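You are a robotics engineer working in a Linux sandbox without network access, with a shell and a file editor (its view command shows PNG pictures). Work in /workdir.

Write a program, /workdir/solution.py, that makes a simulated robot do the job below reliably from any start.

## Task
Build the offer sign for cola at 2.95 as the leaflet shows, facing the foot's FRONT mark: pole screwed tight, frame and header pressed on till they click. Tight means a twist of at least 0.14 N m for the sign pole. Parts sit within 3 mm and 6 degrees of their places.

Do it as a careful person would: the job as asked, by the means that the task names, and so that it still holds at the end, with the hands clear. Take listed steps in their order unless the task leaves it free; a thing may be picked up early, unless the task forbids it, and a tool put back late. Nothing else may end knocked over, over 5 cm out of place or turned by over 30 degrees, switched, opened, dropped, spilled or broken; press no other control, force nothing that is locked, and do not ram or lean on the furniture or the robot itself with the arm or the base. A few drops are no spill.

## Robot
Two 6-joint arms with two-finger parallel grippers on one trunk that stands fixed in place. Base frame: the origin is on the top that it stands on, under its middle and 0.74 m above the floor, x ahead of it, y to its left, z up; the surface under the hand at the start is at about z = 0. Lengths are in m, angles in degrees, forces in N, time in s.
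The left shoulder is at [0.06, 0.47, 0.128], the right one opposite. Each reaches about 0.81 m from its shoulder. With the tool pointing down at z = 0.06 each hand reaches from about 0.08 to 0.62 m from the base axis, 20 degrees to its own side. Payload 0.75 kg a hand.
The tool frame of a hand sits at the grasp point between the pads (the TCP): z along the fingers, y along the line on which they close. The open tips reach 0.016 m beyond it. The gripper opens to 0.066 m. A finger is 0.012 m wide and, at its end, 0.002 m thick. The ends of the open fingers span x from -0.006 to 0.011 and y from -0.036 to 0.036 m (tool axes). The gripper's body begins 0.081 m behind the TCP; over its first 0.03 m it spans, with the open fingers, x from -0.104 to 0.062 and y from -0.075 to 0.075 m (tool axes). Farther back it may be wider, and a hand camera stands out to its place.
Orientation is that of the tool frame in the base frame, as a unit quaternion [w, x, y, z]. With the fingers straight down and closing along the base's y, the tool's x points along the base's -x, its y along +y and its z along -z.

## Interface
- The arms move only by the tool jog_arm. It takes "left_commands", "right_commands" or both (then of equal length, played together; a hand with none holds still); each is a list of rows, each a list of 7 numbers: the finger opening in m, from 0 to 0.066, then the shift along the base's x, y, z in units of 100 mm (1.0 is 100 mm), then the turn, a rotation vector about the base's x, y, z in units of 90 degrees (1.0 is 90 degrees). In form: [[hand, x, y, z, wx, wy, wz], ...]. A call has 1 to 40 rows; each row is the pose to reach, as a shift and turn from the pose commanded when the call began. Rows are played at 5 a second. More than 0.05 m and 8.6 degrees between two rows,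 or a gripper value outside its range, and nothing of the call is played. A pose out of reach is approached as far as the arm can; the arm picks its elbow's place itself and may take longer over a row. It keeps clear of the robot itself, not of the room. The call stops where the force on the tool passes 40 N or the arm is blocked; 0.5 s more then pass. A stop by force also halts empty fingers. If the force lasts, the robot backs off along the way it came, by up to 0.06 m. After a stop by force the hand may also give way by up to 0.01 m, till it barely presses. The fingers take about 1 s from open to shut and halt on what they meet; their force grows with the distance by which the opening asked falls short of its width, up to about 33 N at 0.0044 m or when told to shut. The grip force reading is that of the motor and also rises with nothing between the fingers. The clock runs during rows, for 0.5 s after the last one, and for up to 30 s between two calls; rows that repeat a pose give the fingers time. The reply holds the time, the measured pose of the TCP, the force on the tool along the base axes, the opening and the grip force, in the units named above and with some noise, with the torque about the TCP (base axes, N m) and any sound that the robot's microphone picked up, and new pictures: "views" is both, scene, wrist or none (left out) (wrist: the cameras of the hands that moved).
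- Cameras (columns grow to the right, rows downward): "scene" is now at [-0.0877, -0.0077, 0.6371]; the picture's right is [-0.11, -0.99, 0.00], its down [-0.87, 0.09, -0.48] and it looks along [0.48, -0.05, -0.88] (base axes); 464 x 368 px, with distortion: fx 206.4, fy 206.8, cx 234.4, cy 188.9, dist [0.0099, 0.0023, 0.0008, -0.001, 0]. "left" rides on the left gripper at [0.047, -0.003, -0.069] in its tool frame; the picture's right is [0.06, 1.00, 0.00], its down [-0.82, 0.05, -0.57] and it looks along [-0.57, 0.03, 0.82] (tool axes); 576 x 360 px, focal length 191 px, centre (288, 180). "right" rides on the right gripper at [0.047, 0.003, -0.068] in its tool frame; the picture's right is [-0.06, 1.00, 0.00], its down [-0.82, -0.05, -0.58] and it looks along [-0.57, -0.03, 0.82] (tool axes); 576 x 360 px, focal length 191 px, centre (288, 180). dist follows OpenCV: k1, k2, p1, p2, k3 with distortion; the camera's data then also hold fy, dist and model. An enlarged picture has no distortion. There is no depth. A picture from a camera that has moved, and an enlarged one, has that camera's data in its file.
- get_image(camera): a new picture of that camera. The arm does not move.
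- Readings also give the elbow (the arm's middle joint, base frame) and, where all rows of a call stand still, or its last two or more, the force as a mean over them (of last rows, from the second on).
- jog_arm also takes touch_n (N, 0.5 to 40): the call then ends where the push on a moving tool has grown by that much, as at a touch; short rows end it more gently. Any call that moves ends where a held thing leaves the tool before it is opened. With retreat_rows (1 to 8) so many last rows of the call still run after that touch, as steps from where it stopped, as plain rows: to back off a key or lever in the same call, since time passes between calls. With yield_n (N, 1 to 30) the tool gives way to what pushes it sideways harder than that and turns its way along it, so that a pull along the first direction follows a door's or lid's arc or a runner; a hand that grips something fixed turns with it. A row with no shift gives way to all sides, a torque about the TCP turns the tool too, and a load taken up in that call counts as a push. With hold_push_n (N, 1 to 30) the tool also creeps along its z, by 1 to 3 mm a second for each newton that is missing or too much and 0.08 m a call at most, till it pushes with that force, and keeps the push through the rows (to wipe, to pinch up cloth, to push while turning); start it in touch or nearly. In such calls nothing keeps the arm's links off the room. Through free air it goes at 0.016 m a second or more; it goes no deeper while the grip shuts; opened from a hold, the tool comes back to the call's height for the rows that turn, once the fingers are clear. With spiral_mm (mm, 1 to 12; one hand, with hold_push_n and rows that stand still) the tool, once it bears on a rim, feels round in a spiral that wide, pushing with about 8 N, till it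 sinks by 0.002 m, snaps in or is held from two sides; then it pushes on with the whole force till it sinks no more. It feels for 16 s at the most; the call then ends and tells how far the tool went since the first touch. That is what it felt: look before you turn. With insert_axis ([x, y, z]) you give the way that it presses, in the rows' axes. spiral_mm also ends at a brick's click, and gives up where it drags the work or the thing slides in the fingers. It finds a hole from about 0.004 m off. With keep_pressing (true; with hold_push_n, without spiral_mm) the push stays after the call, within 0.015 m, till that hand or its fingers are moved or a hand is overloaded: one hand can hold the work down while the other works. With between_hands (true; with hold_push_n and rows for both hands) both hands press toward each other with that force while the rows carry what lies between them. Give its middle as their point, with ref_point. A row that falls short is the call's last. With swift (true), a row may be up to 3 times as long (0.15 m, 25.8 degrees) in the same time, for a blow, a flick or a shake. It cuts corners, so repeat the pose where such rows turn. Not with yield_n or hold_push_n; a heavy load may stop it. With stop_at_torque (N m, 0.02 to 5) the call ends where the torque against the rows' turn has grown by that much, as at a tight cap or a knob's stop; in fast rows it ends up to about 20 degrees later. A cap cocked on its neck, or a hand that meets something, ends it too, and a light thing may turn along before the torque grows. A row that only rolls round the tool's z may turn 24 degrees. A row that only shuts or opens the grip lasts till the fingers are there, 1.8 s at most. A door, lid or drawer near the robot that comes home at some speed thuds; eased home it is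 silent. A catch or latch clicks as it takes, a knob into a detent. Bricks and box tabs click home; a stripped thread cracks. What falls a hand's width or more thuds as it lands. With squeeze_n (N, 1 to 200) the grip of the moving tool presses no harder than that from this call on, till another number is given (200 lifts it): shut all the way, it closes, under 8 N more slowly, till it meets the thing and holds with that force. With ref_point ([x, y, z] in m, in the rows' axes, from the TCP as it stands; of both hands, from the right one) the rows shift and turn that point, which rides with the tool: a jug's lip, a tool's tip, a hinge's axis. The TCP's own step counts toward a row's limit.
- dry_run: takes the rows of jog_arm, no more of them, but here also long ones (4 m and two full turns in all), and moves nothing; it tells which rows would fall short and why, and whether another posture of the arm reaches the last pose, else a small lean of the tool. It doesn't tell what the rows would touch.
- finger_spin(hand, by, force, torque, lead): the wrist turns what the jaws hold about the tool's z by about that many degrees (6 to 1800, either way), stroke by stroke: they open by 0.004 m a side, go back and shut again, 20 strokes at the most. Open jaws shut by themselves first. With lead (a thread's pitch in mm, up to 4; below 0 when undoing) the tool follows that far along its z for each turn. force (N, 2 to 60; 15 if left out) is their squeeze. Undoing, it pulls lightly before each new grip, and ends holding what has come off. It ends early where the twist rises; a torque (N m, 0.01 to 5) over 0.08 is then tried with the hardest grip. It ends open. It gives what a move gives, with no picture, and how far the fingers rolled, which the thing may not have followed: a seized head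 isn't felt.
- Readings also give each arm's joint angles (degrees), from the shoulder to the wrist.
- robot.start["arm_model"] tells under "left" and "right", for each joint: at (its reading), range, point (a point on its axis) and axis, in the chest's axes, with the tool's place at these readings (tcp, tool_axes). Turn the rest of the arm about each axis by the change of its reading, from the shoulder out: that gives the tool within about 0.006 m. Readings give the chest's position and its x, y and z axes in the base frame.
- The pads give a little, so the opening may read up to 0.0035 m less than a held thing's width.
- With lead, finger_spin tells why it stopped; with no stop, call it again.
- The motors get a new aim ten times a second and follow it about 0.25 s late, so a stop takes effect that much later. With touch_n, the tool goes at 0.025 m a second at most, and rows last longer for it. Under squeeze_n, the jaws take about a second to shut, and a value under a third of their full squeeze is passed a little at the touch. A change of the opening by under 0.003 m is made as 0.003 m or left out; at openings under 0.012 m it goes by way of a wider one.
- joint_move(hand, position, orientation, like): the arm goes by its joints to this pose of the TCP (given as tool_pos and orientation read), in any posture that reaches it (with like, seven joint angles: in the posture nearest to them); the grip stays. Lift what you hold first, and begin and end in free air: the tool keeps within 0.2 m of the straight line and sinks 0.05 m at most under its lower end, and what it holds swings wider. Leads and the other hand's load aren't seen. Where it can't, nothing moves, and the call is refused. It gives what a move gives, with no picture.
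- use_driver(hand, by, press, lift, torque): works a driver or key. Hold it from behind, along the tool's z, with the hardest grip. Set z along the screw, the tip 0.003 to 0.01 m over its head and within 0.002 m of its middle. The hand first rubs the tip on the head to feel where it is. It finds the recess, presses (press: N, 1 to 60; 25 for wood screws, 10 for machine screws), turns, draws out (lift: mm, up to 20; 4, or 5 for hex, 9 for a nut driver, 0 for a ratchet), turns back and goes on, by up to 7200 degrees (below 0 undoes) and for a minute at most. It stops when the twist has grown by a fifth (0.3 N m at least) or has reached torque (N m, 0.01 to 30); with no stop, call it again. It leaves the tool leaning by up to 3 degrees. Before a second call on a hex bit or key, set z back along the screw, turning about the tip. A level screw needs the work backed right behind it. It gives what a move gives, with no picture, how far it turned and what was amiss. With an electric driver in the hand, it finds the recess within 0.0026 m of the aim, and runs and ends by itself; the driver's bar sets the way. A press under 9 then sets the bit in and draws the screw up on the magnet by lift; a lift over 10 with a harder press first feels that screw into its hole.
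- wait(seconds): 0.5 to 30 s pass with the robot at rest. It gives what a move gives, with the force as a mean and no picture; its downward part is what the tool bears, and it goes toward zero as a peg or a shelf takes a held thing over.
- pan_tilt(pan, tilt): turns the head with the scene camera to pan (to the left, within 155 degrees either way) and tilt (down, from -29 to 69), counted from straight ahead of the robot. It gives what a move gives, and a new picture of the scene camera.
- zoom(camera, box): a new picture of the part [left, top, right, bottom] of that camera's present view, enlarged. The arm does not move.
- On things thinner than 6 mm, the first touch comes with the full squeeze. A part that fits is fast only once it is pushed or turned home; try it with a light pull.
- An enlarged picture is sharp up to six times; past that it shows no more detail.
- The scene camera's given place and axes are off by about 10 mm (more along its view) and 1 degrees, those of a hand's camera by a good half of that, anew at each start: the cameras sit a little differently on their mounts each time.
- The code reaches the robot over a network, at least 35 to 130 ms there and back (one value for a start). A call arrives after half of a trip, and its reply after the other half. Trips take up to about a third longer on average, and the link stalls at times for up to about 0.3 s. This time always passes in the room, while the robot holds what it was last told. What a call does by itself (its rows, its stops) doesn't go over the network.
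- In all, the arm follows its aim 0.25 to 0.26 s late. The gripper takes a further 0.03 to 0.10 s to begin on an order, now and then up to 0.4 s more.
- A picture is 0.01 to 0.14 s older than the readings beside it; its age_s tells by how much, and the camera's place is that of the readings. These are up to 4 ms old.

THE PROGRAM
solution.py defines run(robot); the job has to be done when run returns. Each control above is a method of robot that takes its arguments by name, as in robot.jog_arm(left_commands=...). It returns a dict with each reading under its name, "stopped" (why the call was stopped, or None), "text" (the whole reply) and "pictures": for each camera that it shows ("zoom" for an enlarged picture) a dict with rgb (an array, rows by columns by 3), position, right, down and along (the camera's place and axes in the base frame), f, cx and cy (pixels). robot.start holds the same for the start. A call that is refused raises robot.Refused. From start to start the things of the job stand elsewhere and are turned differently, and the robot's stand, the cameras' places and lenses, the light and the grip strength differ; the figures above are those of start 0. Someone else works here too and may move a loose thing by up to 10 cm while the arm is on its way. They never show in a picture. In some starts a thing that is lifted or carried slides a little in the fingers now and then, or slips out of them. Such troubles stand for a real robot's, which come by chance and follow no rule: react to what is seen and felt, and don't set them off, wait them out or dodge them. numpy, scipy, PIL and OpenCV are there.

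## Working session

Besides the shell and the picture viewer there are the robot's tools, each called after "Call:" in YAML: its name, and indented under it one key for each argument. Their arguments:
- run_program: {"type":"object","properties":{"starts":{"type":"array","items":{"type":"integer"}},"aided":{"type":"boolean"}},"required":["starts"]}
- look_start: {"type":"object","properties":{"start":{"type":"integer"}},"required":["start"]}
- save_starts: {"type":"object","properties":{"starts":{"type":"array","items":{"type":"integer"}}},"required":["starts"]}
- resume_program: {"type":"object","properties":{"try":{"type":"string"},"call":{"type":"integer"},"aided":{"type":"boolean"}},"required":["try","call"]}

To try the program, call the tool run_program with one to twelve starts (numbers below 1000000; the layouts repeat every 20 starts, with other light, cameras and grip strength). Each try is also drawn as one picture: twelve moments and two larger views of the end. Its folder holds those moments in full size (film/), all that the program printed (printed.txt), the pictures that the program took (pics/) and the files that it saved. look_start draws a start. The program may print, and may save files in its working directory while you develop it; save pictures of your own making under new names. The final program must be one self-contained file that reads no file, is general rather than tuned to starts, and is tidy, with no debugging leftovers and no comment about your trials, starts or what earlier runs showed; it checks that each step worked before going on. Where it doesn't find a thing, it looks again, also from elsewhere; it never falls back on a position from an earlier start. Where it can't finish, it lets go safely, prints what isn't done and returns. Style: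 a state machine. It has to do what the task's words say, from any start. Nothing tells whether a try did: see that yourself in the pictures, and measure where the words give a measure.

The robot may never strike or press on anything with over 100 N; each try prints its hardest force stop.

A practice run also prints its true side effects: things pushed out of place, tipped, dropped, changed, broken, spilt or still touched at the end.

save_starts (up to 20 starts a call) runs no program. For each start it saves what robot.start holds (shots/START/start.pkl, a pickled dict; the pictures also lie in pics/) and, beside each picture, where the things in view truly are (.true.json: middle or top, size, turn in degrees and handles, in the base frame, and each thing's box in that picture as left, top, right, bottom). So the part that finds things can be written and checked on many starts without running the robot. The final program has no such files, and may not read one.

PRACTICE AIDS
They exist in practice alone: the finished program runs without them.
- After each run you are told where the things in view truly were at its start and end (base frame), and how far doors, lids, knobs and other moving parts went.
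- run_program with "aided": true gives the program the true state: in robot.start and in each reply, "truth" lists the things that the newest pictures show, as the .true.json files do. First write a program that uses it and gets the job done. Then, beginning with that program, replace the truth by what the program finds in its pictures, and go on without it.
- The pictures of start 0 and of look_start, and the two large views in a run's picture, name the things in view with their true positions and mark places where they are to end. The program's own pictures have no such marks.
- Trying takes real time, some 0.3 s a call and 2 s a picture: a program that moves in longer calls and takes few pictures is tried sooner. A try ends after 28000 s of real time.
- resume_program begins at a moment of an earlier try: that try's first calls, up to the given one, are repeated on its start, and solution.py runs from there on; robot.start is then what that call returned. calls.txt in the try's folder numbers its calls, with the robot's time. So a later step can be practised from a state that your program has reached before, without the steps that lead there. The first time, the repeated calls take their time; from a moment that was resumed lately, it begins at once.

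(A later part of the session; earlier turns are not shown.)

```bash
cd /workdir && cat src/f_space.py src/g_cell.py
```

```text
# ---------------------------------------------------------------- clearance and paths

PALM = np.array([(-30, 24, -76, 76, -104, -75), (20, 63, -14, 14, -92, -62),
                 (-118, -30, -33, 33, -145, -95), (-40, 28, -35, 35, -220, -100)]).reshape(-1, 3, 2) * MM
FINGER = np.array([(-5, 9.4, 0, 4.5, 8, 16), (-8, 11, 0, 8, 0, 8), (-11.4, 13, 0, 12.5, -10, 0),
                   (-16, 16, 0, 18, -22, -10), (-24, 24, 0, 24, -36, -22), (-32, 32, 0, 30, -75, -36)]).reshape(-1, 3, 2) * MM
FIXTURES = [(T, np.reshape(boxes, (-1, 3, 2)) * MM) for T, boxes in (
    (at(), [(-50, 62, -55, 55, 0, 20)]), (at(10, R=ry(-18)), [(-40, 32, -32, 32, 0, 400), (-40, 32, -32, 32, 400, 650)]),
    (at(), [(-250, 20, -90, 90, 560, 750)]),
    *((at(60, side * 470), [(-100, 102, -102, 102, 0, 10), (-185, 75, -72, 72, 0, 130)]) for side in (1, -1)))]
FINGER_SHADOWS = [np.array([(x, y, z) for z, xs, ys in levels for x in xs for y in ys]) * MM for levels in (
    ((16.5, (-3, 8.6), (-0.7, 2.4)), (-42, (-24, 20), (4.5, 28))), ((-36, (0, 21), (4.5, 34)), (-52, (0, 32), (5.5, 34))))]
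LINK_RADIUS = 0.04


def skin(boxes, spacing):
    """Points on the surfaces of boxes."""
    points = []
    for box in boxes:
        grid = np.array(list(itertools.product(*(np.linspace(a, b, int((b - a) / spacing) + 2) for a, b in box))))
        points.append(grid[np.isclose(grid[..., None], box).any((1, 2))])
    return np.vstack(points)


PALM_SKIN = skin(PALM, 0.02)
FINGER_SKIN = np.vstack([skin(FINGER[:3], 0.007), skin(FINGER[3:], 0.014)])


def finger_points(width, points=FINGER_SKIN):
    return np.vstack([(points + [0, width / 2, 0]) * [1, side, 1] for side in (-1, 1)])


def hand_points(width):
    return np.vstack([finger_points(width), PALM_SKIN])


def hand_boxes(width):
    finger = FINGER + np.array([0, width / 2, 0])[:, None]
    return np.vstack([PALM, finger, np.sort(finger * np.array([1, -1, 1])[:, None], axis=2)])


def arm_boxes(hand, q, width):
    """An arm as obstacles: pairs of a pose and the boxes in it."""
    elbow, wrist, T = links(hand, q)
    solids = [(T, hand_boxes(width))]
    for a, b in ((SHOULDER[hand], elbow), (elbow, wrist)):
        z = unit(b - a)
        y = np.array([-np.sin(q[0]), np.cos(q[0]), 0])
        box = np.array([[(0, 0), (0, 0), (0, np.linalg.norm(b - a))]]) + [-LINK_RADIUS, LINK_RADIUS]
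        solids.append((pose(a, np.c_[np.cross(y, z), y, z]), box))
    return solids


def gap(points, solids, far=0.06):
    """The least distance from each set of points to any of the solids, up to far."""
    least = np.full(points.shape[:-1], far)
    for T, boxes in solids:
        local = (points - T[:3, 3]) @ T[:3, :3]
        near = ((local > boxes[..., 0].min(0) - far) & (local < boxes[..., 1].max(0) + far)).all(-1)
        if near.any():
            beyond = np.maximum(boxes[..., 0] - local[near][:, None], local[near][:, None] - boxes[..., 1])
            distance = np.linalg.norm(np.maximum(beyond, 0), axis=2) + np.minimum(beyond.max(2), 0)
            least[near] = np.minimum(least[near], distance.min(1))
    return least.min(-1)


class Space:
    """The room that one arm, with given points on its tool, has among given solids."""

    def __init__(self, hand, points, solids):
        self.hand, self.points, self.solids = hand, points, solids

    def clearance(self, q, table=0.0):
        """For each set of joint angles, the least distance to a solid or to the table at this height."""
        q = np.reshape(q, (-1, 6))
        elbow, wrist, T = links(self.hand, q)
        points = apply(T, self.points)
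        forearm = elbow[:, None] + np.linspace(0, 1, 8)[:, None] * (wrist - elbow)[:, None]
        return np.min([gap(points, self.solids), points[..., 2].min(1) - table,
                       gap(forearm, self.solids, 0.1) - LINK_RADIUS], axis=0)

    def sweep(self, a, b):
        """Joint angles from a to b, so dense that no point of the hand jumps over 15 mm."""
        count = int(np.abs(b - a) @ [0.6, 0.6, 0.5, 0.25, 0.25, 0.15] / 0.015) + 2
        return np.linspace(a, b, count)

    def path(self, start, goal, margin=0.025):
        """Joint angles through which the arm passes freely from start to goal, or None."""
        tools, room = tool_at(self.hand, np.array([start, goal])), self.clearance([start, goal])

        @functools.cache
        def free(a, b):
            q = self.sweep(np.array(a), np.array(b))
            away = np.linalg.norm(tool_at(self.hand, q)[:, None, :3, 3] - tools[:, :3, 3], axis=2)
            need = np.minimum(np.minimum(room - MM, np.maximum(room - 0.01, 0.004)) + 0.1 * away, margin).min(1)
            return ease(q).min() > -5 and all((self.clearance(q[i::4]) >= need[i::4]).all() for i in range(min(4, len(q))))

        ups, downs = ([q for q in (joints_for(self.hand, at(z=z) @ T) for z in (25, 50, 100, 180)) if ease(q) > -5] for T in tools)
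        vias = (start + goal) / 2 + RANDOM.normal(0, 0.35, (150, 6))
        vias = vias[(ease(vias) > 10) & (np.abs(tool_at(self.hand, vias)[:, 2, 3] - 0.27) < 0.1)]
        routes = [np.array([start, *up, *via, *down, goal]) for up in [[], *zip(ups)] for down in [[], *zip(downs)] for via in [[], *zip(vias)]]
        for route in sorted(routes, key=lambda route: np.linalg.norm(np.diff(route, axis=0), axis=1).sum()):
            if all(free(tuple(a), tuple(b)) for a, b in zip(route, route[1:])):
                return route
        return None


# ---------------------------------------------------------------- moving and looking

RUN_UP = np.array([1, -1.5, -1.5, 1.5, 1.5, 3]) * DEG
STIFFNESS = np.array([250, 280, 185, 45, 45, 10])
PARKED = {"left": at(340, 470, 260, DOWN), "right": at(340, -470, 260, DOWN)}
NEAR = spread(40, 40, 40, 20, 20, 20)
LEAST_QUALITY = {"foot": 0.65, "holder": 0.45, "pole": 0.35}


class Trouble(Exception):
    """A step did not work."""


class Cell:
    """The robot's controls in terms of true poses."""

    def __init__(self, robot):
        self.robot, self.world, self.readings = robot, World(), dict(robot.start)
        self.lens = dict(robot.start["pictures"])
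        self.command = {hand: self.reading(hand) for hand in HANDS}
        self.lead = {hand: np.array([0.2, -0.6, 1.4, -1.1, -1.4, 0]) * DEG for hand in HANDS}
        self.opening, self.grasp, self.clicked = {hand: 0.066 for hand in HANDS}, {}, False
        self.nominal = {hand: inv(self.reading(hand)) @ read_camera(self.lens[hand]) for hand in HANDS}
        self.nominal["scene"] = read_camera(self.lens["scene"])
        self.take(robot.start)

    def reading(self, hand):
        w, x, y, z = self.readings[hand + "_orientation"]
        return pose(self.readings[hand + "_tool_pos"], Rotation.from_quat([x, y, z, w]).as_matrix())

    def width(self, hand):
        return self.readings[hand + "_width"]

    def take(self, reply):
        self.readings.update(reply)
        self.clicked |= "snap" in reply.get("text", "")
        for hand in HANDS:
            if hand + "_tool_pos" in reply:
                self.world.joints[hand] = joints_for(hand, self.reading(hand))
        return reply

    def call(self, control, **arguments):
        return self.take(getattr(self.robot, control)(**arguments))

    def posture(self, hand):
        return self.world.joints[hand] + self.world.x[self.world.zero[hand]]

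    def aim(self, hand, q):
        """The command that brings the joints truly to these angles."""
        return tool_at(hand, q - self.world.x[self.world.zero[hand]] + self.lead[hand])

    def play(self, hand, poses, **options):
        """Commands these poses, one a row."""
        for first in range(0, len(poses), 40):
            part = poses[first:first + 40]
            rows = [[self.opening[hand], *map(float, offset(T, self.command[hand]) / np.repeat([0.1, np.pi / 2], 3))] for T in part]
            before = self.world.joints[hand]
            reply = self.call("jog_arm", **{hand + "_commands": rows}, **options)
            self.world.loosen(hand, np.abs(self.world.joints[hand] - before).max() + 2 * DEG)
            self.command[hand] = self.reading(hand) if reply["stopped"] else part[-1]
            if "out of reach" in reply["text"] and not reply["stopped"]:
                self.command_anew(hand)
                raise Trouble(f"the {hand} arm fell short")
            if reply["stopped"]:
                break
        return reply

    def command_anew(self, hand):
        """After a row that fell short, the commanded pose is unknown: this sets it to a known one."""
        T = at(z=10) @ self.reading(hand)
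        x, y, z, w = map(float, Rotation.from_matrix(T[:3, :3]).as_quat())
        self.call("joint_move", hand=hand, position=T[:3, 3].tolist(), orientation=[w, x, y, z], like=self.readings[hand + "_joint angles"])
        self.command[hand] = T

    def follow(self, hand, poses, shift, angle=4 * DEG, **options):
        """Passes through poses at a pace of so many metres and radians a row, starting and ending softly."""
        poses = [self.command[hand], *poses]
        steps = np.array([offset(B, A) for A, B in zip(poses, poses[1:])])
        cost = np.maximum(np.linalg.norm(steps[:, :3], axis=1) / shift, np.linalg.norm(steps[:, 3:], axis=1) / angle)
        cost = np.r_[0, np.cumsum(cost + 1e-9)]
        pace = np.ones(int(cost[-1]) + 2)
        pace[[0, -1]] = 0.5
        rows = []
        for c in np.cumsum(pace) / pace.sum() * cost[-1]:
            i = min(np.searchsorted(cost, c) - 1, len(steps) - 1)
            rows.append(moved(poses[i], steps[i] * (c - cost[i]) / (cost[i + 1] - cost[i])))
        return self.play(hand, rows, **options)

    def go(self, hand, joints, shift, angle=4 * DEG):
        if self.follow(hand, self.aim(hand, np.array(joints)), shift, angle)["stopped"]:
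            raise Trouble(f"the {hand} arm was stopped")

    def line(self, hand, T, pace=0.012):
        self.go(hand, [joints_for(hand, T)], pace)

    def travel(self, hand, T):
        """Takes the tool to a pose by a free path."""
        space = self.space(hand)
        route = space.path(self.posture(hand), joints_for(hand, T))
        if route is None:
            raise Trouble(f"the {hand} arm has no free way")
        pace = 0.7 if self.world.carried(hand) else 1
        self.go(hand, np.vstack([space.sweep(a, b) for a, b in zip(route, route[1:])]), 0.04 * pace, 7.5 * DEG * pace)

    def park(self, hand):
        if not self.is_at(hand, PARKED[hand], NEAR):
            self.travel(hand, PARKED[hand])

    def withdraw(self, hand):
        """Leaves whatever the hand is near, lifting a load and drawing empty fingers back, and parks it."""
        T = self.world.place(hand)
        away = at(z=50) @ T if self.world.carried(hand) else T @ at(z=-50)
        if not self.is_at(hand, PARKED[hand], NEAR) and ease(joints_for(hand, away)) > 0:
            self.line(hand, away)
        self.park(hand)

    def is_at(self, hand, T, tolerance, point=np.eye(4)):
        """Whether a point of the tool is within the tolerance, in its own axes, of where this pose puts it."""
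        return (np.abs(offset(inv(T @ point) @ self.world.place(hand) @ point, np.eye(4))) <= tolerance).all()

    def arrive(self, hand, T, way, tolerance, point=np.eye(4)):
        """Comes to a pose through a free one.

        Each try runs up from the same side, so that the joints' friction repeats and can be allowed for.
        """
        goal, free = joints_for(hand, T), joints_for(hand, way)
        for attempt in range(4):
            self.go(hand, [free, free + RUN_UP, free, goal], 0.012, 2 * DEG)
            if self.is_at(hand, T, tolerance, point):
                return
            gain = 0.6 if attempt or self.is_at(hand, T, 3 * tolerance, point) else 1
            self.lead[hand] = np.clip(self.lead[hand] + gain * (goal - self.posture(hand)), -4 * DEG, 4 * DEG)

    def push(self, hand, T, force):
        """Commands a pose and so much beyond it as the soft joints need to push there with this force."""
        q = joints_for(hand, T)
        slope = (tool_at(hand, q + 1e-6 * np.eye(6))[:, :3, 3] - T[:3, 3]) / 1e-6
        return self.follow(hand, [self.aim(hand, q + slope @ force / STIFFNESS)], 0.003)

    def roll(self, hand, angle, step, **options):
        """Rolls the tool about its z, so many degrees a row. Tells whether it was stopped."""
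        start, count = self.command[hand], int(abs(angle) / step) + 1
        poses = [start @ at(R=rz(angle * (i + 1) / count)) for i in range(count)]
        rows = int(160 / step)
        return any(self.play(hand, poses[i:i + rows], **options)["stopped"] for i in range(0, count, rows))

    def grip(self, hand, opening, **options):
        self.opening[hand] = float(opening)
        self.play(hand, [self.command[hand]] * 2, **options)
        return self.width(hand)

    def holds(self, hand):
        width = self.grasp[hand].width
        return max(width - 0.005, 0.001) < self.width(hand) < width + 0.003

    def arm(self, hand):
        return arm_boxes(hand, self.posture(hand), self.width(hand))

    def solids(self, without=()):
        """The fixtures and the things that stand about."""
        world = self.world
        return FIXTURES + [(world.place(name), thing.shape.hull) for name, thing in world.things.items()
                           if len(thing.shape.hull) and not {*without, *HANDS} & {*world.lineage(name)}]

    def space(self, hand):
        """The room that an arm has with what it carries."""
        world, other = self.world, OTHER[hand]
        load = [apply(world.relative(name), skin(SHAPES[name].hull, 0.012)) for name in world.carried(hand)]
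        solids = self.solids() + self.arm(other) + [(world.place(name), SHAPES[name].hull) for name in world.carried(other)]
        return Space(hand, np.vstack([hand_points(self.width(hand)), *load]), solids)

    def turn_head(self, pan):
        self.lens["scene"] = self.call("pan_tilt", pan=pan, tilt=60)["pictures"]["scene"]
        self.nominal["scene"] = read_camera(self.lens["scene"])

    def picture(self, camera, points, margin):
        """An enlarged picture that holds these points; None where they are out of view."""
        lens = self.lens[camera]
        height, width = lens["rgb"].shape[:2]
        Q = apply(inv(self.world.camera(camera, self.nominal[camera])), points)
        Q = Q[Q[:, 2] > 0.02]
        if not len(Q):
            return None
        uv, border = Q[:, :2] / Q[:, 2:] * lens["f"] + [lens["cx"], lens["cy"]], margin * lens["f"] / Q[:, 2:]
        size = np.array([width, height])
        lo, hi = np.maximum((uv - border).min(0), 0), np.minimum((uv + border).max(0), size)
        if (hi <= lo).any():
            return None
        half = size / 2 * np.clip(((hi - lo) / size).max(), 1 / 6, 0.99)
        middle = np.clip((lo + hi) / 2, half, size - half)
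        picture = self.call("zoom", camera=camera, box=[*map(float, middle - half), *map(float, middle + half)])["pictures"]["zoom"]
        if camera in HANDS:
            self.world.joints[camera] = joints_for(camera, read_camera(picture) @ inv(self.nominal[camera]))
        return picture

    def view(self, camera, picture, name, alone=False):
        """A picture for finding a thing in, knowing what blocks the sight (alone: but for what rides on it)."""
        world = self.world
        blockers = [(thing.shape, world.place(other)) for other, thing in world.things.items()
                    if len(thing.shape.hull) and other != name and not (alone and name in world.lineage(other))]
        blockers += [(Shape(np.c_[boxes.reshape(-1, 6) / MM, np.zeros(len(boxes))]), T)
                     for hand in HANDS if hand != camera for T, boxes in self.arm(hand)]
        view = View(picture, world.camera(camera, self.nominal[camera]), blockers)
        if camera in HANDS and name in SHAPES:
            for side, shadow in itertools.product((-1, 1), FINGER_SHADOWS):
                if camera in world.lineage(name):
                    blockers.append((Convex((shadow + [0, self.grasp[camera].width / 2 + MM, 0]) * [1, side, 1]), world.place(camera)))
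                else:
                    view.cover(apply(world.place(camera), (shadow + [0, self.width(camera) / 2, 0]) * [1, side, 1]))
        return view

    def sight(self, camera, names, detail=None):
        """Looks at things in a picture of them all, and in one of some points of detail. Gives those that it finds."""
        world = self.world
        doubt = max(np.diag(world.expect(name, camera, self.nominal[camera])[1])[:3].max() for name in names)
        corners = np.vstack([apply(world.place(name), world.things[name].shape.corners) for name in names])
        pictures = [self.picture(camera, points, 3 * np.sqrt(doubt) + 4 * MM) for points in (corners, detail) if points is not None]
        pictures = [picture for picture in pictures if picture is not None]
        return [name for name in names if pictures and
                self.absorb(camera, name, [self.view(camera, picture, name) for picture in pictures], LEAST_QUALITY.get(name, 0.5))]

    def absorb(self, camera, name, views, least):
        """Fits a thing to views of it and, if it is there, learns from them."""
        world = self.world
        J, covariance = world.expect(name, camera, self.nominal[camera])
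        fit = locate(views, world.things[name].shape, world.place(name), covariance)
        if fit.quality >= least:
            world.learn(name, J, covariance, fit)
        return fit.quality >= least

    def find_fingers(self, hand):
        """Learns where the hand's camera sits from its view of the fingertips."""
        self.world.put(hand + " fingers", fingers(self.width(hand)), hand, np.eye(4), spread(0.3, 0.2, 0.3, 0.3, 0.3, 0.2))
        return bool(self.sight(hand, [hand + " fingers"]))
```

```bash
cd /workdir && cat src/h_survey.py src/i_plan.py
```

```text
# ---------------------------------------------------------------- finding things on the table

AREA = np.array([(x, y, 0) for x in (0.02, 0.55) for y in (-0.5, 0.47)])
WIDE_PLACES = ((-40, 55), (40, 55))
NARROW_PLACES = ((-52, 0), (0, 0), (52, 0), (-30, -55), (30, -55))
NUMBERS = ("two", "three", "five", "seven", "nine")

# How a thing looks from afar: the ways it can rest, the step of the headings to try, its colour
# (as shares of the table's; None where only its contours show), and its area in m^2.
Looks = namedtuple("Looks", "rests step colour area")
LOOKS = {
    "foot": Looks([np.eye(3)], 180, lambda r, g, b: (r < 0.5) & (b < 0.5) & (r < 1.3 * b), 0.016),
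    "holder": Looks([np.eye(3)], 45, lambda r, g, b: (r > 1.45 * b) & (g > 1.1 * b) & (g < 2.2 * b), 0.018),
    "frame": Looks([np.eye(3), rx(98.4), rx(-97.8)], 180, lambda r, g, b: (r > 1.8 * g) & (g < 1.5 * b), 0.012),
    "header": Looks([np.eye(3), rx(90), rx(-90), rx(180)], 180, lambda r, g, b: (g > 2 * b) & (r > 2 * b), 0.006),
    "pole": Looks([np.eye(3), ry(94.6)], 30, None, 0.003),
    **{name: Looks([rx(90), rx(-90)], 30, None, 0.003) for name in ("cola", *NUMBERS)},
}


def resting(shape, R):
    """The pose in which a shape, so turned, rests on the table round the origin."""
    points = shape.ridges(2 * MM)[0] @ R.T
    middle = (points.min(0) + points.max(0)) / 2
    return pose([-middle[0], -middle[1], -min(points[:, 2].min(), 0) if R[2, 2] > 0.99 else -points[:, 2].min()], R)


def patches(view, looks):
    """The patches of a view with about a thing's colour and size: their middles and headings, the likeliest first."""
    if looks.colour:
        found = looks.colour(*np.moveaxis(view.image / np.median(view.image[view.mask > 0], axis=0), 2, 0))
    else:
        grey, known = view.image.mean(2), view.mask.astype(np.float32)
        ground = cv2.GaussianBlur(grey * known, (0, 0), 3) / (cv2.GaussianBlur(known, (0, 0), 3) + 1e-6)
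        busy = cv2.GaussianBlur(np.abs(grey - ground) * known, (0, 0), 1.5) > 0.022 * np.median(grey)
        disc = cv2.getStructuringElement(cv2.MORPH_ELLIPSE, (9, 9))
        found = cv2.morphologyEx(cv2.morphologyEx(busy * view.mask, cv2.MORPH_CLOSE, disc[2:-2, 2:-2]), cv2.MORPH_OPEN, disc) > 0
    count, labels = cv2.connectedComponents(cv2.morphologyEx(found * view.mask, cv2.MORPH_CLOSE, np.ones((3, 3))))
    result = []
    for label_ in range(1, count):
        points = view.ground(np.argwhere(labels == label_)[:, ::-1], 0.015)
        middle, sight = points.mean(0), points.mean(0) - view.T[:3, 3]
        share = len(points) * (sight @ view.T[:3, 2]) ** 3 / (view.f ** 2 * abs(sight[2])) / looks.area
        if 0.2 < share < 3 and min(np.linalg.norm(middle - SHOULDER[hand]) for hand in HANDS) < 0.7 and middle[0] > -0.15:
            along = np.linalg.eigh(np.cov(points[:, :2].T))[1][:, 1]
            result.append((abs(np.log(share)), middle * [1, 1, 0], np.arctan2(along[1], along[0]) / DEG))
    return [patch[1:] for patch in sorted(result, key=lambda patch: patch[0])]


def wide_tiles(view, holder):
    """How purple (above 0) or green (below) the two wide places of the holder look."""
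    faces = [[(x + dx, y - 2, z) for dx in range(-28, 29, 8) for z in (55, 62, 69)] for x, y in WIDE_PLACES]
    uv = view.project(apply(holder, np.array(faces) * MM))[0].astype(np.float32)
    r, g, b = np.moveaxis(cv2.remap(view.image, uv, None, cv2.INTER_LINEAR, borderMode=cv2.BORDER_REPLICATE) + 1, 2, 0)
    return np.median(np.where(g > r, r - g, np.maximum(b - g, 0)) / (r + g + b), axis=1)


def evidence(view, name, fit):
    """How well a fitted pose explains the picture: by the outline and by the prints that face the camera."""
    total = fit.quality
    for design in SHAPES[name].prints:
        if unit(apply(inv(fit.T), view.T[:3, 3]) - design.points.mean(0)) @ design.normal > 0.25:
            total += 0.3 * (view.likeness(design, [fit.T])[0] - 0.35)
    if name == "holder":
        total += 2 * np.minimum(np.abs(wide_tiles(view, fit.T)), 0.1).sum()
    return total


class Survey:
    """Finds things anew, wherever they lie."""

    def __init__(self, cell):
        self.cell, self.world = cell, cell.world

    def lookouts(self):
        """Takes up one point of view after the other and gives its camera."""
        for hand in HANDS:
            self.cell.park(hand)
        yield "scene"
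        for pan in (25, -25, 0):
            self.cell.turn_head(pan)
            yield "scene"
        for hand, side in zip(HANDS, (1, -1)):
            if not self.world.carried(hand):
                self.cell.travel(hand, at(230, side * 200, 240, DOWN))
                yield hand
                self.cell.park(hand)

    def find(self, name):
        search = {"leaflet": self.find_leaflet, "tiles": self.read_tiles}.get(name, lambda camera: self.find_part(camera, name))
        return any(search(camera) for camera in self.lookouts())

    def find_leaflet(self, camera):
        view = self.cell.view(camera, self.cell.picture(camera, np.vstack([AREA, AREA + [0.2, 0, 0.3]]), 0), "leaflet")
        design = SHAPES["leaflet"].prints[0]
        best = np.array([450, 0, -90])
        for reach, count in (((250, 450, 30), 30000), ((20, 20, 8), 2000), ((6, 6, 3), 2000)):
            tries = best + RANDOM.uniform(-1, 1, (count, 3)) * reach
            scores = np.concatenate([view.likeness(design, [at(x, y, 0, rz(yaw)) for x, y, yaw in part])
                                     for part in np.split(tries, count // 2000)])
            best = tries[scores.argmax()]
        if scores.max() > 0.6:
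            self.world.put("leaflet", SHAPES["leaflet"], None, at(*best[:2], 0, rz(best[2])), spread(10, 10, 1, 1, 1, 2))
        return scores.max() > 0.6

    def overview(self, camera, name):
        """A view of the whole work area in which the robot and the other known things are left out."""
        view = self.cell.view(camera, self.cell.picture(camera, AREA, 0), name, alone=True)
        arms = [solid for hand in HANDS if hand != camera for solid in self.cell.arm(hand)]
        for T, boxes in self.cell.solids(without=[name]) + arms:
            for box in boxes + np.array([-4, 4]) * MM:
                corners = apply(T, list(itertools.product(*box)))
                if view.project(corners)[1].min() > 0.05:
                    view.cover(corners)
        return view

    def find_part(self, camera, name):
        return self.examine(camera, name, patches(self.overview(camera, name), LOOKS[name])[:4])

    def confirm(self, camera, name):
        """Takes a closer look at a thing on the table, with an open mind as to which way round it is."""
        T = max((self.world.place(name) @ inv(resting(SHAPES[name], R)) for R in LOOKS[name].rests), key=lambda T: T[2, 2])
        return self.examine(camera, name, [(T[:3, 3] * [1, 1, 0], yaw_of(T))])

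    def examine(self, camera, name, places):
        """Tries each way that a thing can rest at each place (middle, heading), and keeps the one that fits.

        The way round in which it was last seen counts for a little more.
        """
        cell, world, shape, looks = self.cell, self.world, SHAPES[name], LOOKS[name]
        size, former = np.ptp(shape.corners, axis=0).max(), world.things.get(name)
        sigma, best = spread(0.1 * size / MM, 0.1 * size / MM, 0.3, 0.3, 0.3, min(0.4 * looks.step, 12)), (0,)
        for middle, heading in places:
            picture = cell.picture(camera, middle[None] + [0, 0, 0.02], size / 2 + 0.035)
            if picture is None or best[0] > 0.8:
                continue
            view = cell.view(camera, picture, name, alone=True)
            for R in looks.rests:
                for yaw in [0] if name == "pole" and R[2, 2] > 0.99 else range(0, 360, looks.step):
                    world.put(name, shape, None, pose(middle, rz(heading + yaw)) @ resting(shape, R), sigma)
                    fit = locate([view], shape, world.place(name), world.expect(name, camera, cell.nominal[camera])[1])
                    as_before = former is not None and np.linalg.norm(offset(fit.T, former.reference)[3:]) < 30 * DEG
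                    best = max(best, (evidence(view, name, fit) + 0.08 * as_before, fit.T, R, view), key=lambda option: option[0])
        if best[0] < LEAST_QUALITY.get(name, 0.5) + 0.05:
            world.things.pop(name, None)
            world.things.update({name: former} if former else {})
            return False
        _, T, R, view = best
        T = T @ inv(resting(shape, R))
        world.put(name, shape, None, pose([*T[:2, 3], 0], rz(yaw_of(T))) @ resting(shape, R), sigma)
        cell.absorb(camera, name, [view], 0)
        return True

    def read_tiles(self, camera):
        """Tells which tile stands in which place of the holder."""
        cell, world = self.cell, self.world
        holder = world.place("holder")
        picture = cell.picture(camera, apply(holder, SHAPES["holder"].corners * [1, 1, 3.5]), 0.01)
        if picture is None:
            return False
        view = cell.view(camera, picture, "holder")
        shifts = list(itertools.product(range(-4, 5), range(-8, 9)))
        scores = np.array([[view.likeness(SHAPES[name].prints[0], [holder @ at(x + dx, y, 10 + dz) for dx, dz in shifts]).max()
                            for x, y in NARROW_PLACES] for name in NUMBERS])
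        order = max(itertools.permutations(range(5)), key=lambda order: scores[range(5), order].sum())
        purple = wide_tiles(view, holder)
        if scores[range(5), order].min() < 0.6 or np.ptp(purple) < 0.05:
            return False
        places = [WIDE_PLACES[purple.argmax()], WIDE_PLACES[purple.argmin()], *(NARROW_PLACES[i] for i in order)]
        for name, (x, y) in zip(("cola", "tea", *NUMBERS), places):
            world.put(name, SHAPES[name], "holder", at(x, y, 10), spread(0.5, 0.3, 0.3, 1, 0.5, 0.5))
        return True


# ---------------------------------------------------------------- grasps and plans

# In the leaflet's order: where each part goes on its parent, how far above that (mm) it begins to
# enter, how far to each side the fit reaches, and whether it has to be pressed till it clicks.
Seat = namedtuple("Seat", "parent T entry reach clicks")
SEATS = {
    "pole": Seat("foot", at(z=22), 9, 18, False),
    "frame": Seat("foot", at(z=80), 12, 30, True),
    "cola": Seat("frame", at(-60.3, 0, 18), 44, 42, False),
    "two": Seat("frame", at(-5.1, 0, 18), 44, 26, False),
    "nine": Seat("frame", at(39.1, 0, 18), 44, 26, False),
    "five": Seat("frame", at(77.3, 0, 18), 44, 26, False),
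    "header": Seat("frame", at(z=75), 10, 106, True),
}
TILTS = (0, -15, 15, -30, 30, -45, 45)

# The tool's pose in the part's frame, the part's width there, the opening with which
# the fingers come round it, and whether it can be mounted so.
Grasp = namedtuple("Grasp", "T width opening cost mounts")
Step = namedtuple("Step", "state hand grasp T")


def pinches(points, closing, pointing, tilts, width, cost=0.0, mounts=False, spare=20):
    """Grasps with the pads' middle at these points (mm), each way round and tilted about the closing line."""
    return [Grasp(at(*point, np.c_[np.cross(side * closing, pointing), side * closing, pointing] @ ry(tilt)) @ at(-2, 0, -8),
                  width * MM, (width + spare) * MM, cost + (tilt / 50) ** 2, mounts)
            for point in points for side in (1, -1) for tilt in tilts]


def tile_grasps(half):
    edge = half - 7
    return (pinches([(0, 0, 60)], Y, -Z, TILTS, 4, mounts=True)
            + pinches([(-edge, 0, 59), (edge, 0, 59)], Y, -Z, TILTS, 4, 1.0, mounts=True)
            + pinches([(edge, 0, 14)], Y, -X, (0, -30, 30), 4, 0.5) + pinches([(-edge, 0, 14)], Y, X, (0, -30, 30), 4, 0.5)
            + [grasp for side in (1, -1) if half < 25
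               for grasp in pinches([(0, side * 7, 20)], X, -side * Y, TILTS[:3], 2 * half, 1.0)])


def pole_grasps():
    tilts = (0, -30, 30, -45, 45, -60, 60, -75, 75, -90, 90)
    grasps = [grasp for roll in range(30, 180, 30) for grasp in pinches([(0, 0, 44)], rz(roll) @ Y, -Z, tilts, 22, mounts=True)]
    for spare, cost in ((20, 0), (4, 2)):
        grasps += pinches([(0, 0, 44)], Y, -Z, tilts, 22, cost, True, spare)
        grasps += pinches([(0, 0, 9)], Y, X, TILTS[:3], 29, cost, False, spare) + pinches([(0, 0, 9)], Y, -X, TILTS[:3], 29, cost, False, spare)
    return grasps


GRASPS = {
    "pole": pole_grasps(),
    "frame": (pinches([(0, 0, 14)], Y, -Z, (0, -10, 10), 24, mounts=True)
              + pinches([(-80, 0, 14), (80, 0, 14)], Y, -Z, TILTS, 24, 0.5)
              + pinches([(58.2, 0.2, 52)], Y, -Z, TILTS, 11.6)
              + pinches([(x, 14.2, 9) for x in (-65, -40, 40, 65)], Z, -Y, TILTS[:3], 18, 1.0)
              + pinches([(x, -7, 9) for x in (-60, 39)], Z, Y, TILTS[:3], 18, 1.0)),
    "header": (pinches([(0, 0, 27)], Y, -Z, TILTS, 16, mounts=True)
               + pinches([(-60, 0, 27), (60, 0, 27)], Y, -Z, TILTS, 16)
               + pinches([(-60, 0, 11), (60, 0, 11)], Y, Z, TILTS, 16)
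               + [grasp for side in (1, -1)
                  for grasp in pinches([(x, side * 3.5, 19) for x in (-65, -45, 45, 65)], Z, -side * Y, TILTS[:5], 38, 0.5)]),
    "cola": tile_grasps(33),
    **{name: tile_grasps(16) for name in ("two", "nine", "five")},
}


def rate(cell, hand, poses, opening, solids):
    """The cost of standing at these poses, which grows as the joints' range or the room runs out."""
    q = joints_for(hand, np.array(poses))
    easy = ease(q - cell.world.x[cell.world.zero[hand]]).min()
    if easy < 3:
        return np.inf
    fingertips = Space(hand, finger_points(opening), solids).clearance(q, -MM).min()
    palm = Space(hand, PALM_SKIN, solids).clearance(q).min()
    if fingertips < -4 * MM or palm < 4 * MM:
        return np.inf
    room = np.array([easy / 14, q[:, 2].min() / (90 * DEG), fingertips / 0.01, palm / 0.03])
    return 3 * (np.maximum(1 - room, 0) ** 2).sum() + 10 * (fingertips < 1.5 * MM)


class Planner:
    """Chooses the hands and grasps by which one part gets to its seat, handing it over where needed."""

    def __init__(self, cell, name):
        self.cell, self.world, self.name = cell, cell.world, name
        self.solids, self.hull = cell.solids(without=[name]), [(np.eye(4), SHAPES[name].hull)]
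        self.grasps = [grasp for grasp in GRASPS[name] if gap(apply(grasp.T, PALM_SKIN), self.hull) > 0.003]
        self.rates, self.meetings = {}, {}

    def rate(self, hand, poses, opening):
        key = (hand, opening, (np.round(poses, 4) + 0.0).tobytes())
        if key not in self.rates:
            self.rates[key] = rate(self.cell, hand, poses, opening, self.solids)
        return self.rates[key]

    def pick_cost(self, hand, grasp):
        T = self.world.place(self.name) @ grasp.T
        return self.rate(hand, [T, T @ at(z=-45), T @ at(z=-90), at(z=50) @ T], grasp.opening)

    def mounting(self, hand, grasp):
        """The cost of mounting with this grasp, and the best way round for the part on its parent."""
        seat, options = SEATS[self.name], [(np.inf, None)]
        for yaw in range(0, 360, 30) if self.name == "pole" else [0]:
            S = seat.T @ at(R=rz(yaw))
            T = self.world.place(seat.parent) @ S @ grasp.T
            options.append((self.rate(hand, [T, T @ at(z=-45), at(z=seat.entry + 40) @ T], grasp.opening), S))
        return min(options, key=lambda option: option[0])

    def meeting(self, giver, first, second):
        """The part's pose at which it can pass from the first grasp to the other hand's second, or None."""
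        taker = OTHER[giver]
        tools = {giver: np.array([first.T @ at(z=-back) for back in (0, 25, 50)]),
                 taker: np.array([second.T @ at(z=-back) for back in (0, 45, 90)])}
        for (a, b), (grasp, other) in zip(((giver, taker), (taker, giver)), ((first, second), (second, first))):
            if gap(apply(tools[a], hand_points(grasp.opening)), [(other.T, hand_boxes(other.opening))]).min() < 0.012:
                return None
        wrists = {hand: apply(tools[hand][0], -HAND_LENGTH * Z) for hand in HANDS}
        middle, across = (first.T[:3, 3] + second.T[:3, 3]) / 2, unit(wrists["left"] - wrists["right"])
        ahead = unit(np.cross(across, wrists["left"] - middle + 1e-4))
        R = rot(RANDOM.uniform(-1, 1, (1500, 3)) * [0.5, 1.2, 0.6]) @ np.array([ahead, across, np.cross(ahead, across)])
        T = np.tile(np.eye(4), (len(R), 1, 1))
        T[:, :3, :3], T[:, :3, 3] = R, RANDOM.uniform((0.2, -0.12, 0.2), (0.42, 0.12, 0.34), (len(R), 3)) - R @ middle
        q = {hand: joints_for(hand, T[:, None] @ tools[hand]) for hand in HANDS}
        easy = np.minimum(*(ease(q[hand]).min(1) for hand in HANDS))
        for i in np.argsort(-easy)[:60]:
            load = apply(T[i], skin(SHAPES[self.name].hull, 0.02))
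            if easy[i] > 10 and gap(load, self.solids) > 0.04 and all(
                    Space(hand, hand_points(0.04), self.solids).clearance(q[hand][i]).min() > 0.035 and
                    Space(hand, PALM_SKIN, arm_boxes(OTHER[hand], q[OTHER[hand]][i, 0], 0.04)[1:]).clearance(q[hand][i]).min() > 0.035
                    for hand in HANDS):
                return T[i]
        return None

    def can_meet(self, giver, i, j):
        if (giver, i, j) not in self.meetings:
            self.meetings[giver, i, j] = self.meeting(giver, self.grasps[i], self.grasps[j])
        return self.meetings[giver, i, j] is not None

    def next_step(self):
        """The first step of the cheapest plan."""
        holder, grasps = self.world.things[self.name].parent, self.grasps
        indices = range(len(grasps))
        if holder in HANDS:
            grasps.append(self.cell.grasp[holder]._replace(T=inv(self.world.relative(self.name))))
            firsts = [(holder, len(grasps) - 1, 0)]
        else:
            firsts = [(hand, i, self.pick_cost(hand, grasps[i])) for hand in HANDS for i in indices]
        lasts = {(hand, i): self.mounting(hand, grasp) for hand in HANDS for i, grasp in enumerate(grasps) if grasp.mounts}
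        plans = []
        for hand, i, pick in (first for first in firsts if first[2] < np.inf):
            for (last, k), (mount, _) in lasts.items():
                if hand == last and i == k:
                    chains = [(i,)]
                elif hand != last:
                    chains = [(i, k)] if k in indices else []
                else:
                    chains = [(i, j, k) for j in indices] if k in indices and self.name != "pole" else []
                plans += [(pick + mount + sum(5 + grasps[j].cost for j in chain), hand, chain) for chain in chains if mount < np.inf]
        for _, hand, chain in sorted(plans):
            if all(self.can_meet(*edge) for edge in zip((hand, OTHER[hand]), chain, chain[1:])):
                if holder not in HANDS:
                    return Step("pick", hand, grasps[chain[0]], None)
                if len(chain) == 1:
                    return Step("mount", hand, grasps[chain[0]], lasts[hand, chain[0]][1])
                return Step("hand_over", OTHER[hand], grasps[chain[1]], self.meetings[hand, chain[0], chain[1]])
        raise Trouble(f"there is no way to bring the {self.name} to its place")


def lookout(cell, hand, target):
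    """A pose from which a hand looks at a point as nearly as it can along the other hand's closing line, or None."""
    across, space = cell.world.place(OTHER[hand])[:3, 1], cell.space(hand)
    T = np.array([pose(target, rz(heading) @ ry(90 + dip) @ rz(roll)) @ at(z=-back)
                  for heading in range(0, 360, 10) for dip in (20, 35, 50) for roll in (0, 180) for back in (130, 180)])
    q, sights = joints_for(hand, T), apply(T, [[0.047, 0, -0.069]]) - target
    order = np.argsort(np.maximum(30 - ease(q), 0) / 100 - np.abs(unit(sights[:, 0]) @ across))
    clear = (i for i in order if ease(q[i]) > 12 and space.clearance(q[i])[0] > 0.045
             and gap(target + np.linspace(0.45, 1, 10)[:, None] * sights[i], space.solids) > 0.02)
    return next((T[i] for i in itertools.islice(clear, 0, 30, 5) if space.path(cell.posture(hand), q[i]) is not None), None)


def round_collar(hand, foot, roll):
    """The upright tool pose with the pads round the pole's collar, at this angle of the last joint."""
    q = joints_for(hand, pose(apply(foot, 40 * MM * Z), DOWN))
    return tool_at(hand, np.r_[q[:5], roll * DEG]) @ at(x=-1)


def screwing(cell):
    """The hand that screws the pole best, and the angles of its last joint between which it turns freely."""
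    solids, rolls, options = cell.solids(without=["pole"]), range(-150, 151, 30), []
    for hand in HANDS:
        poses = [round_collar(hand, cell.world.place("foot"), roll) for roll in rolls]
        costs = [rate(cell, hand, [T, T @ at(z=-90)], 0.056, solids) for T in poses]
        options += [(max(costs[i:j + 1]) - (j - i), hand, rolls[i], rolls[j]) for i in range(len(rolls)) for j in range(i + 2, len(rolls))]
    if min(options)[0] == np.inf:
        raise Trouble("no hand can turn the pole")
    return min(options)[1:]


def free_place(cell, hand):
    """A tool pose, leaning as now, at which the hand's load is down on a clear part of the table."""
    space, R = cell.space(hand), cell.world.place(hand)[:3, :3]
    height = 2 * MM - (space.points @ R.T)[:, 2].min()
    for x, y, yaw in RANDOM.uniform((0.1, -0.45, -180), (0.5, 0.45, 180), (300, 3)):
        T = pose((x, y, height), rz(yaw) @ R)
        q = joints_for(hand, np.array([T, at(z=60) @ T]))
        if ease(q).min() > 10 and space.clearance(q, -1).min() > 0.03:
            return T
    raise Trouble("there is no room to set the part down")
```

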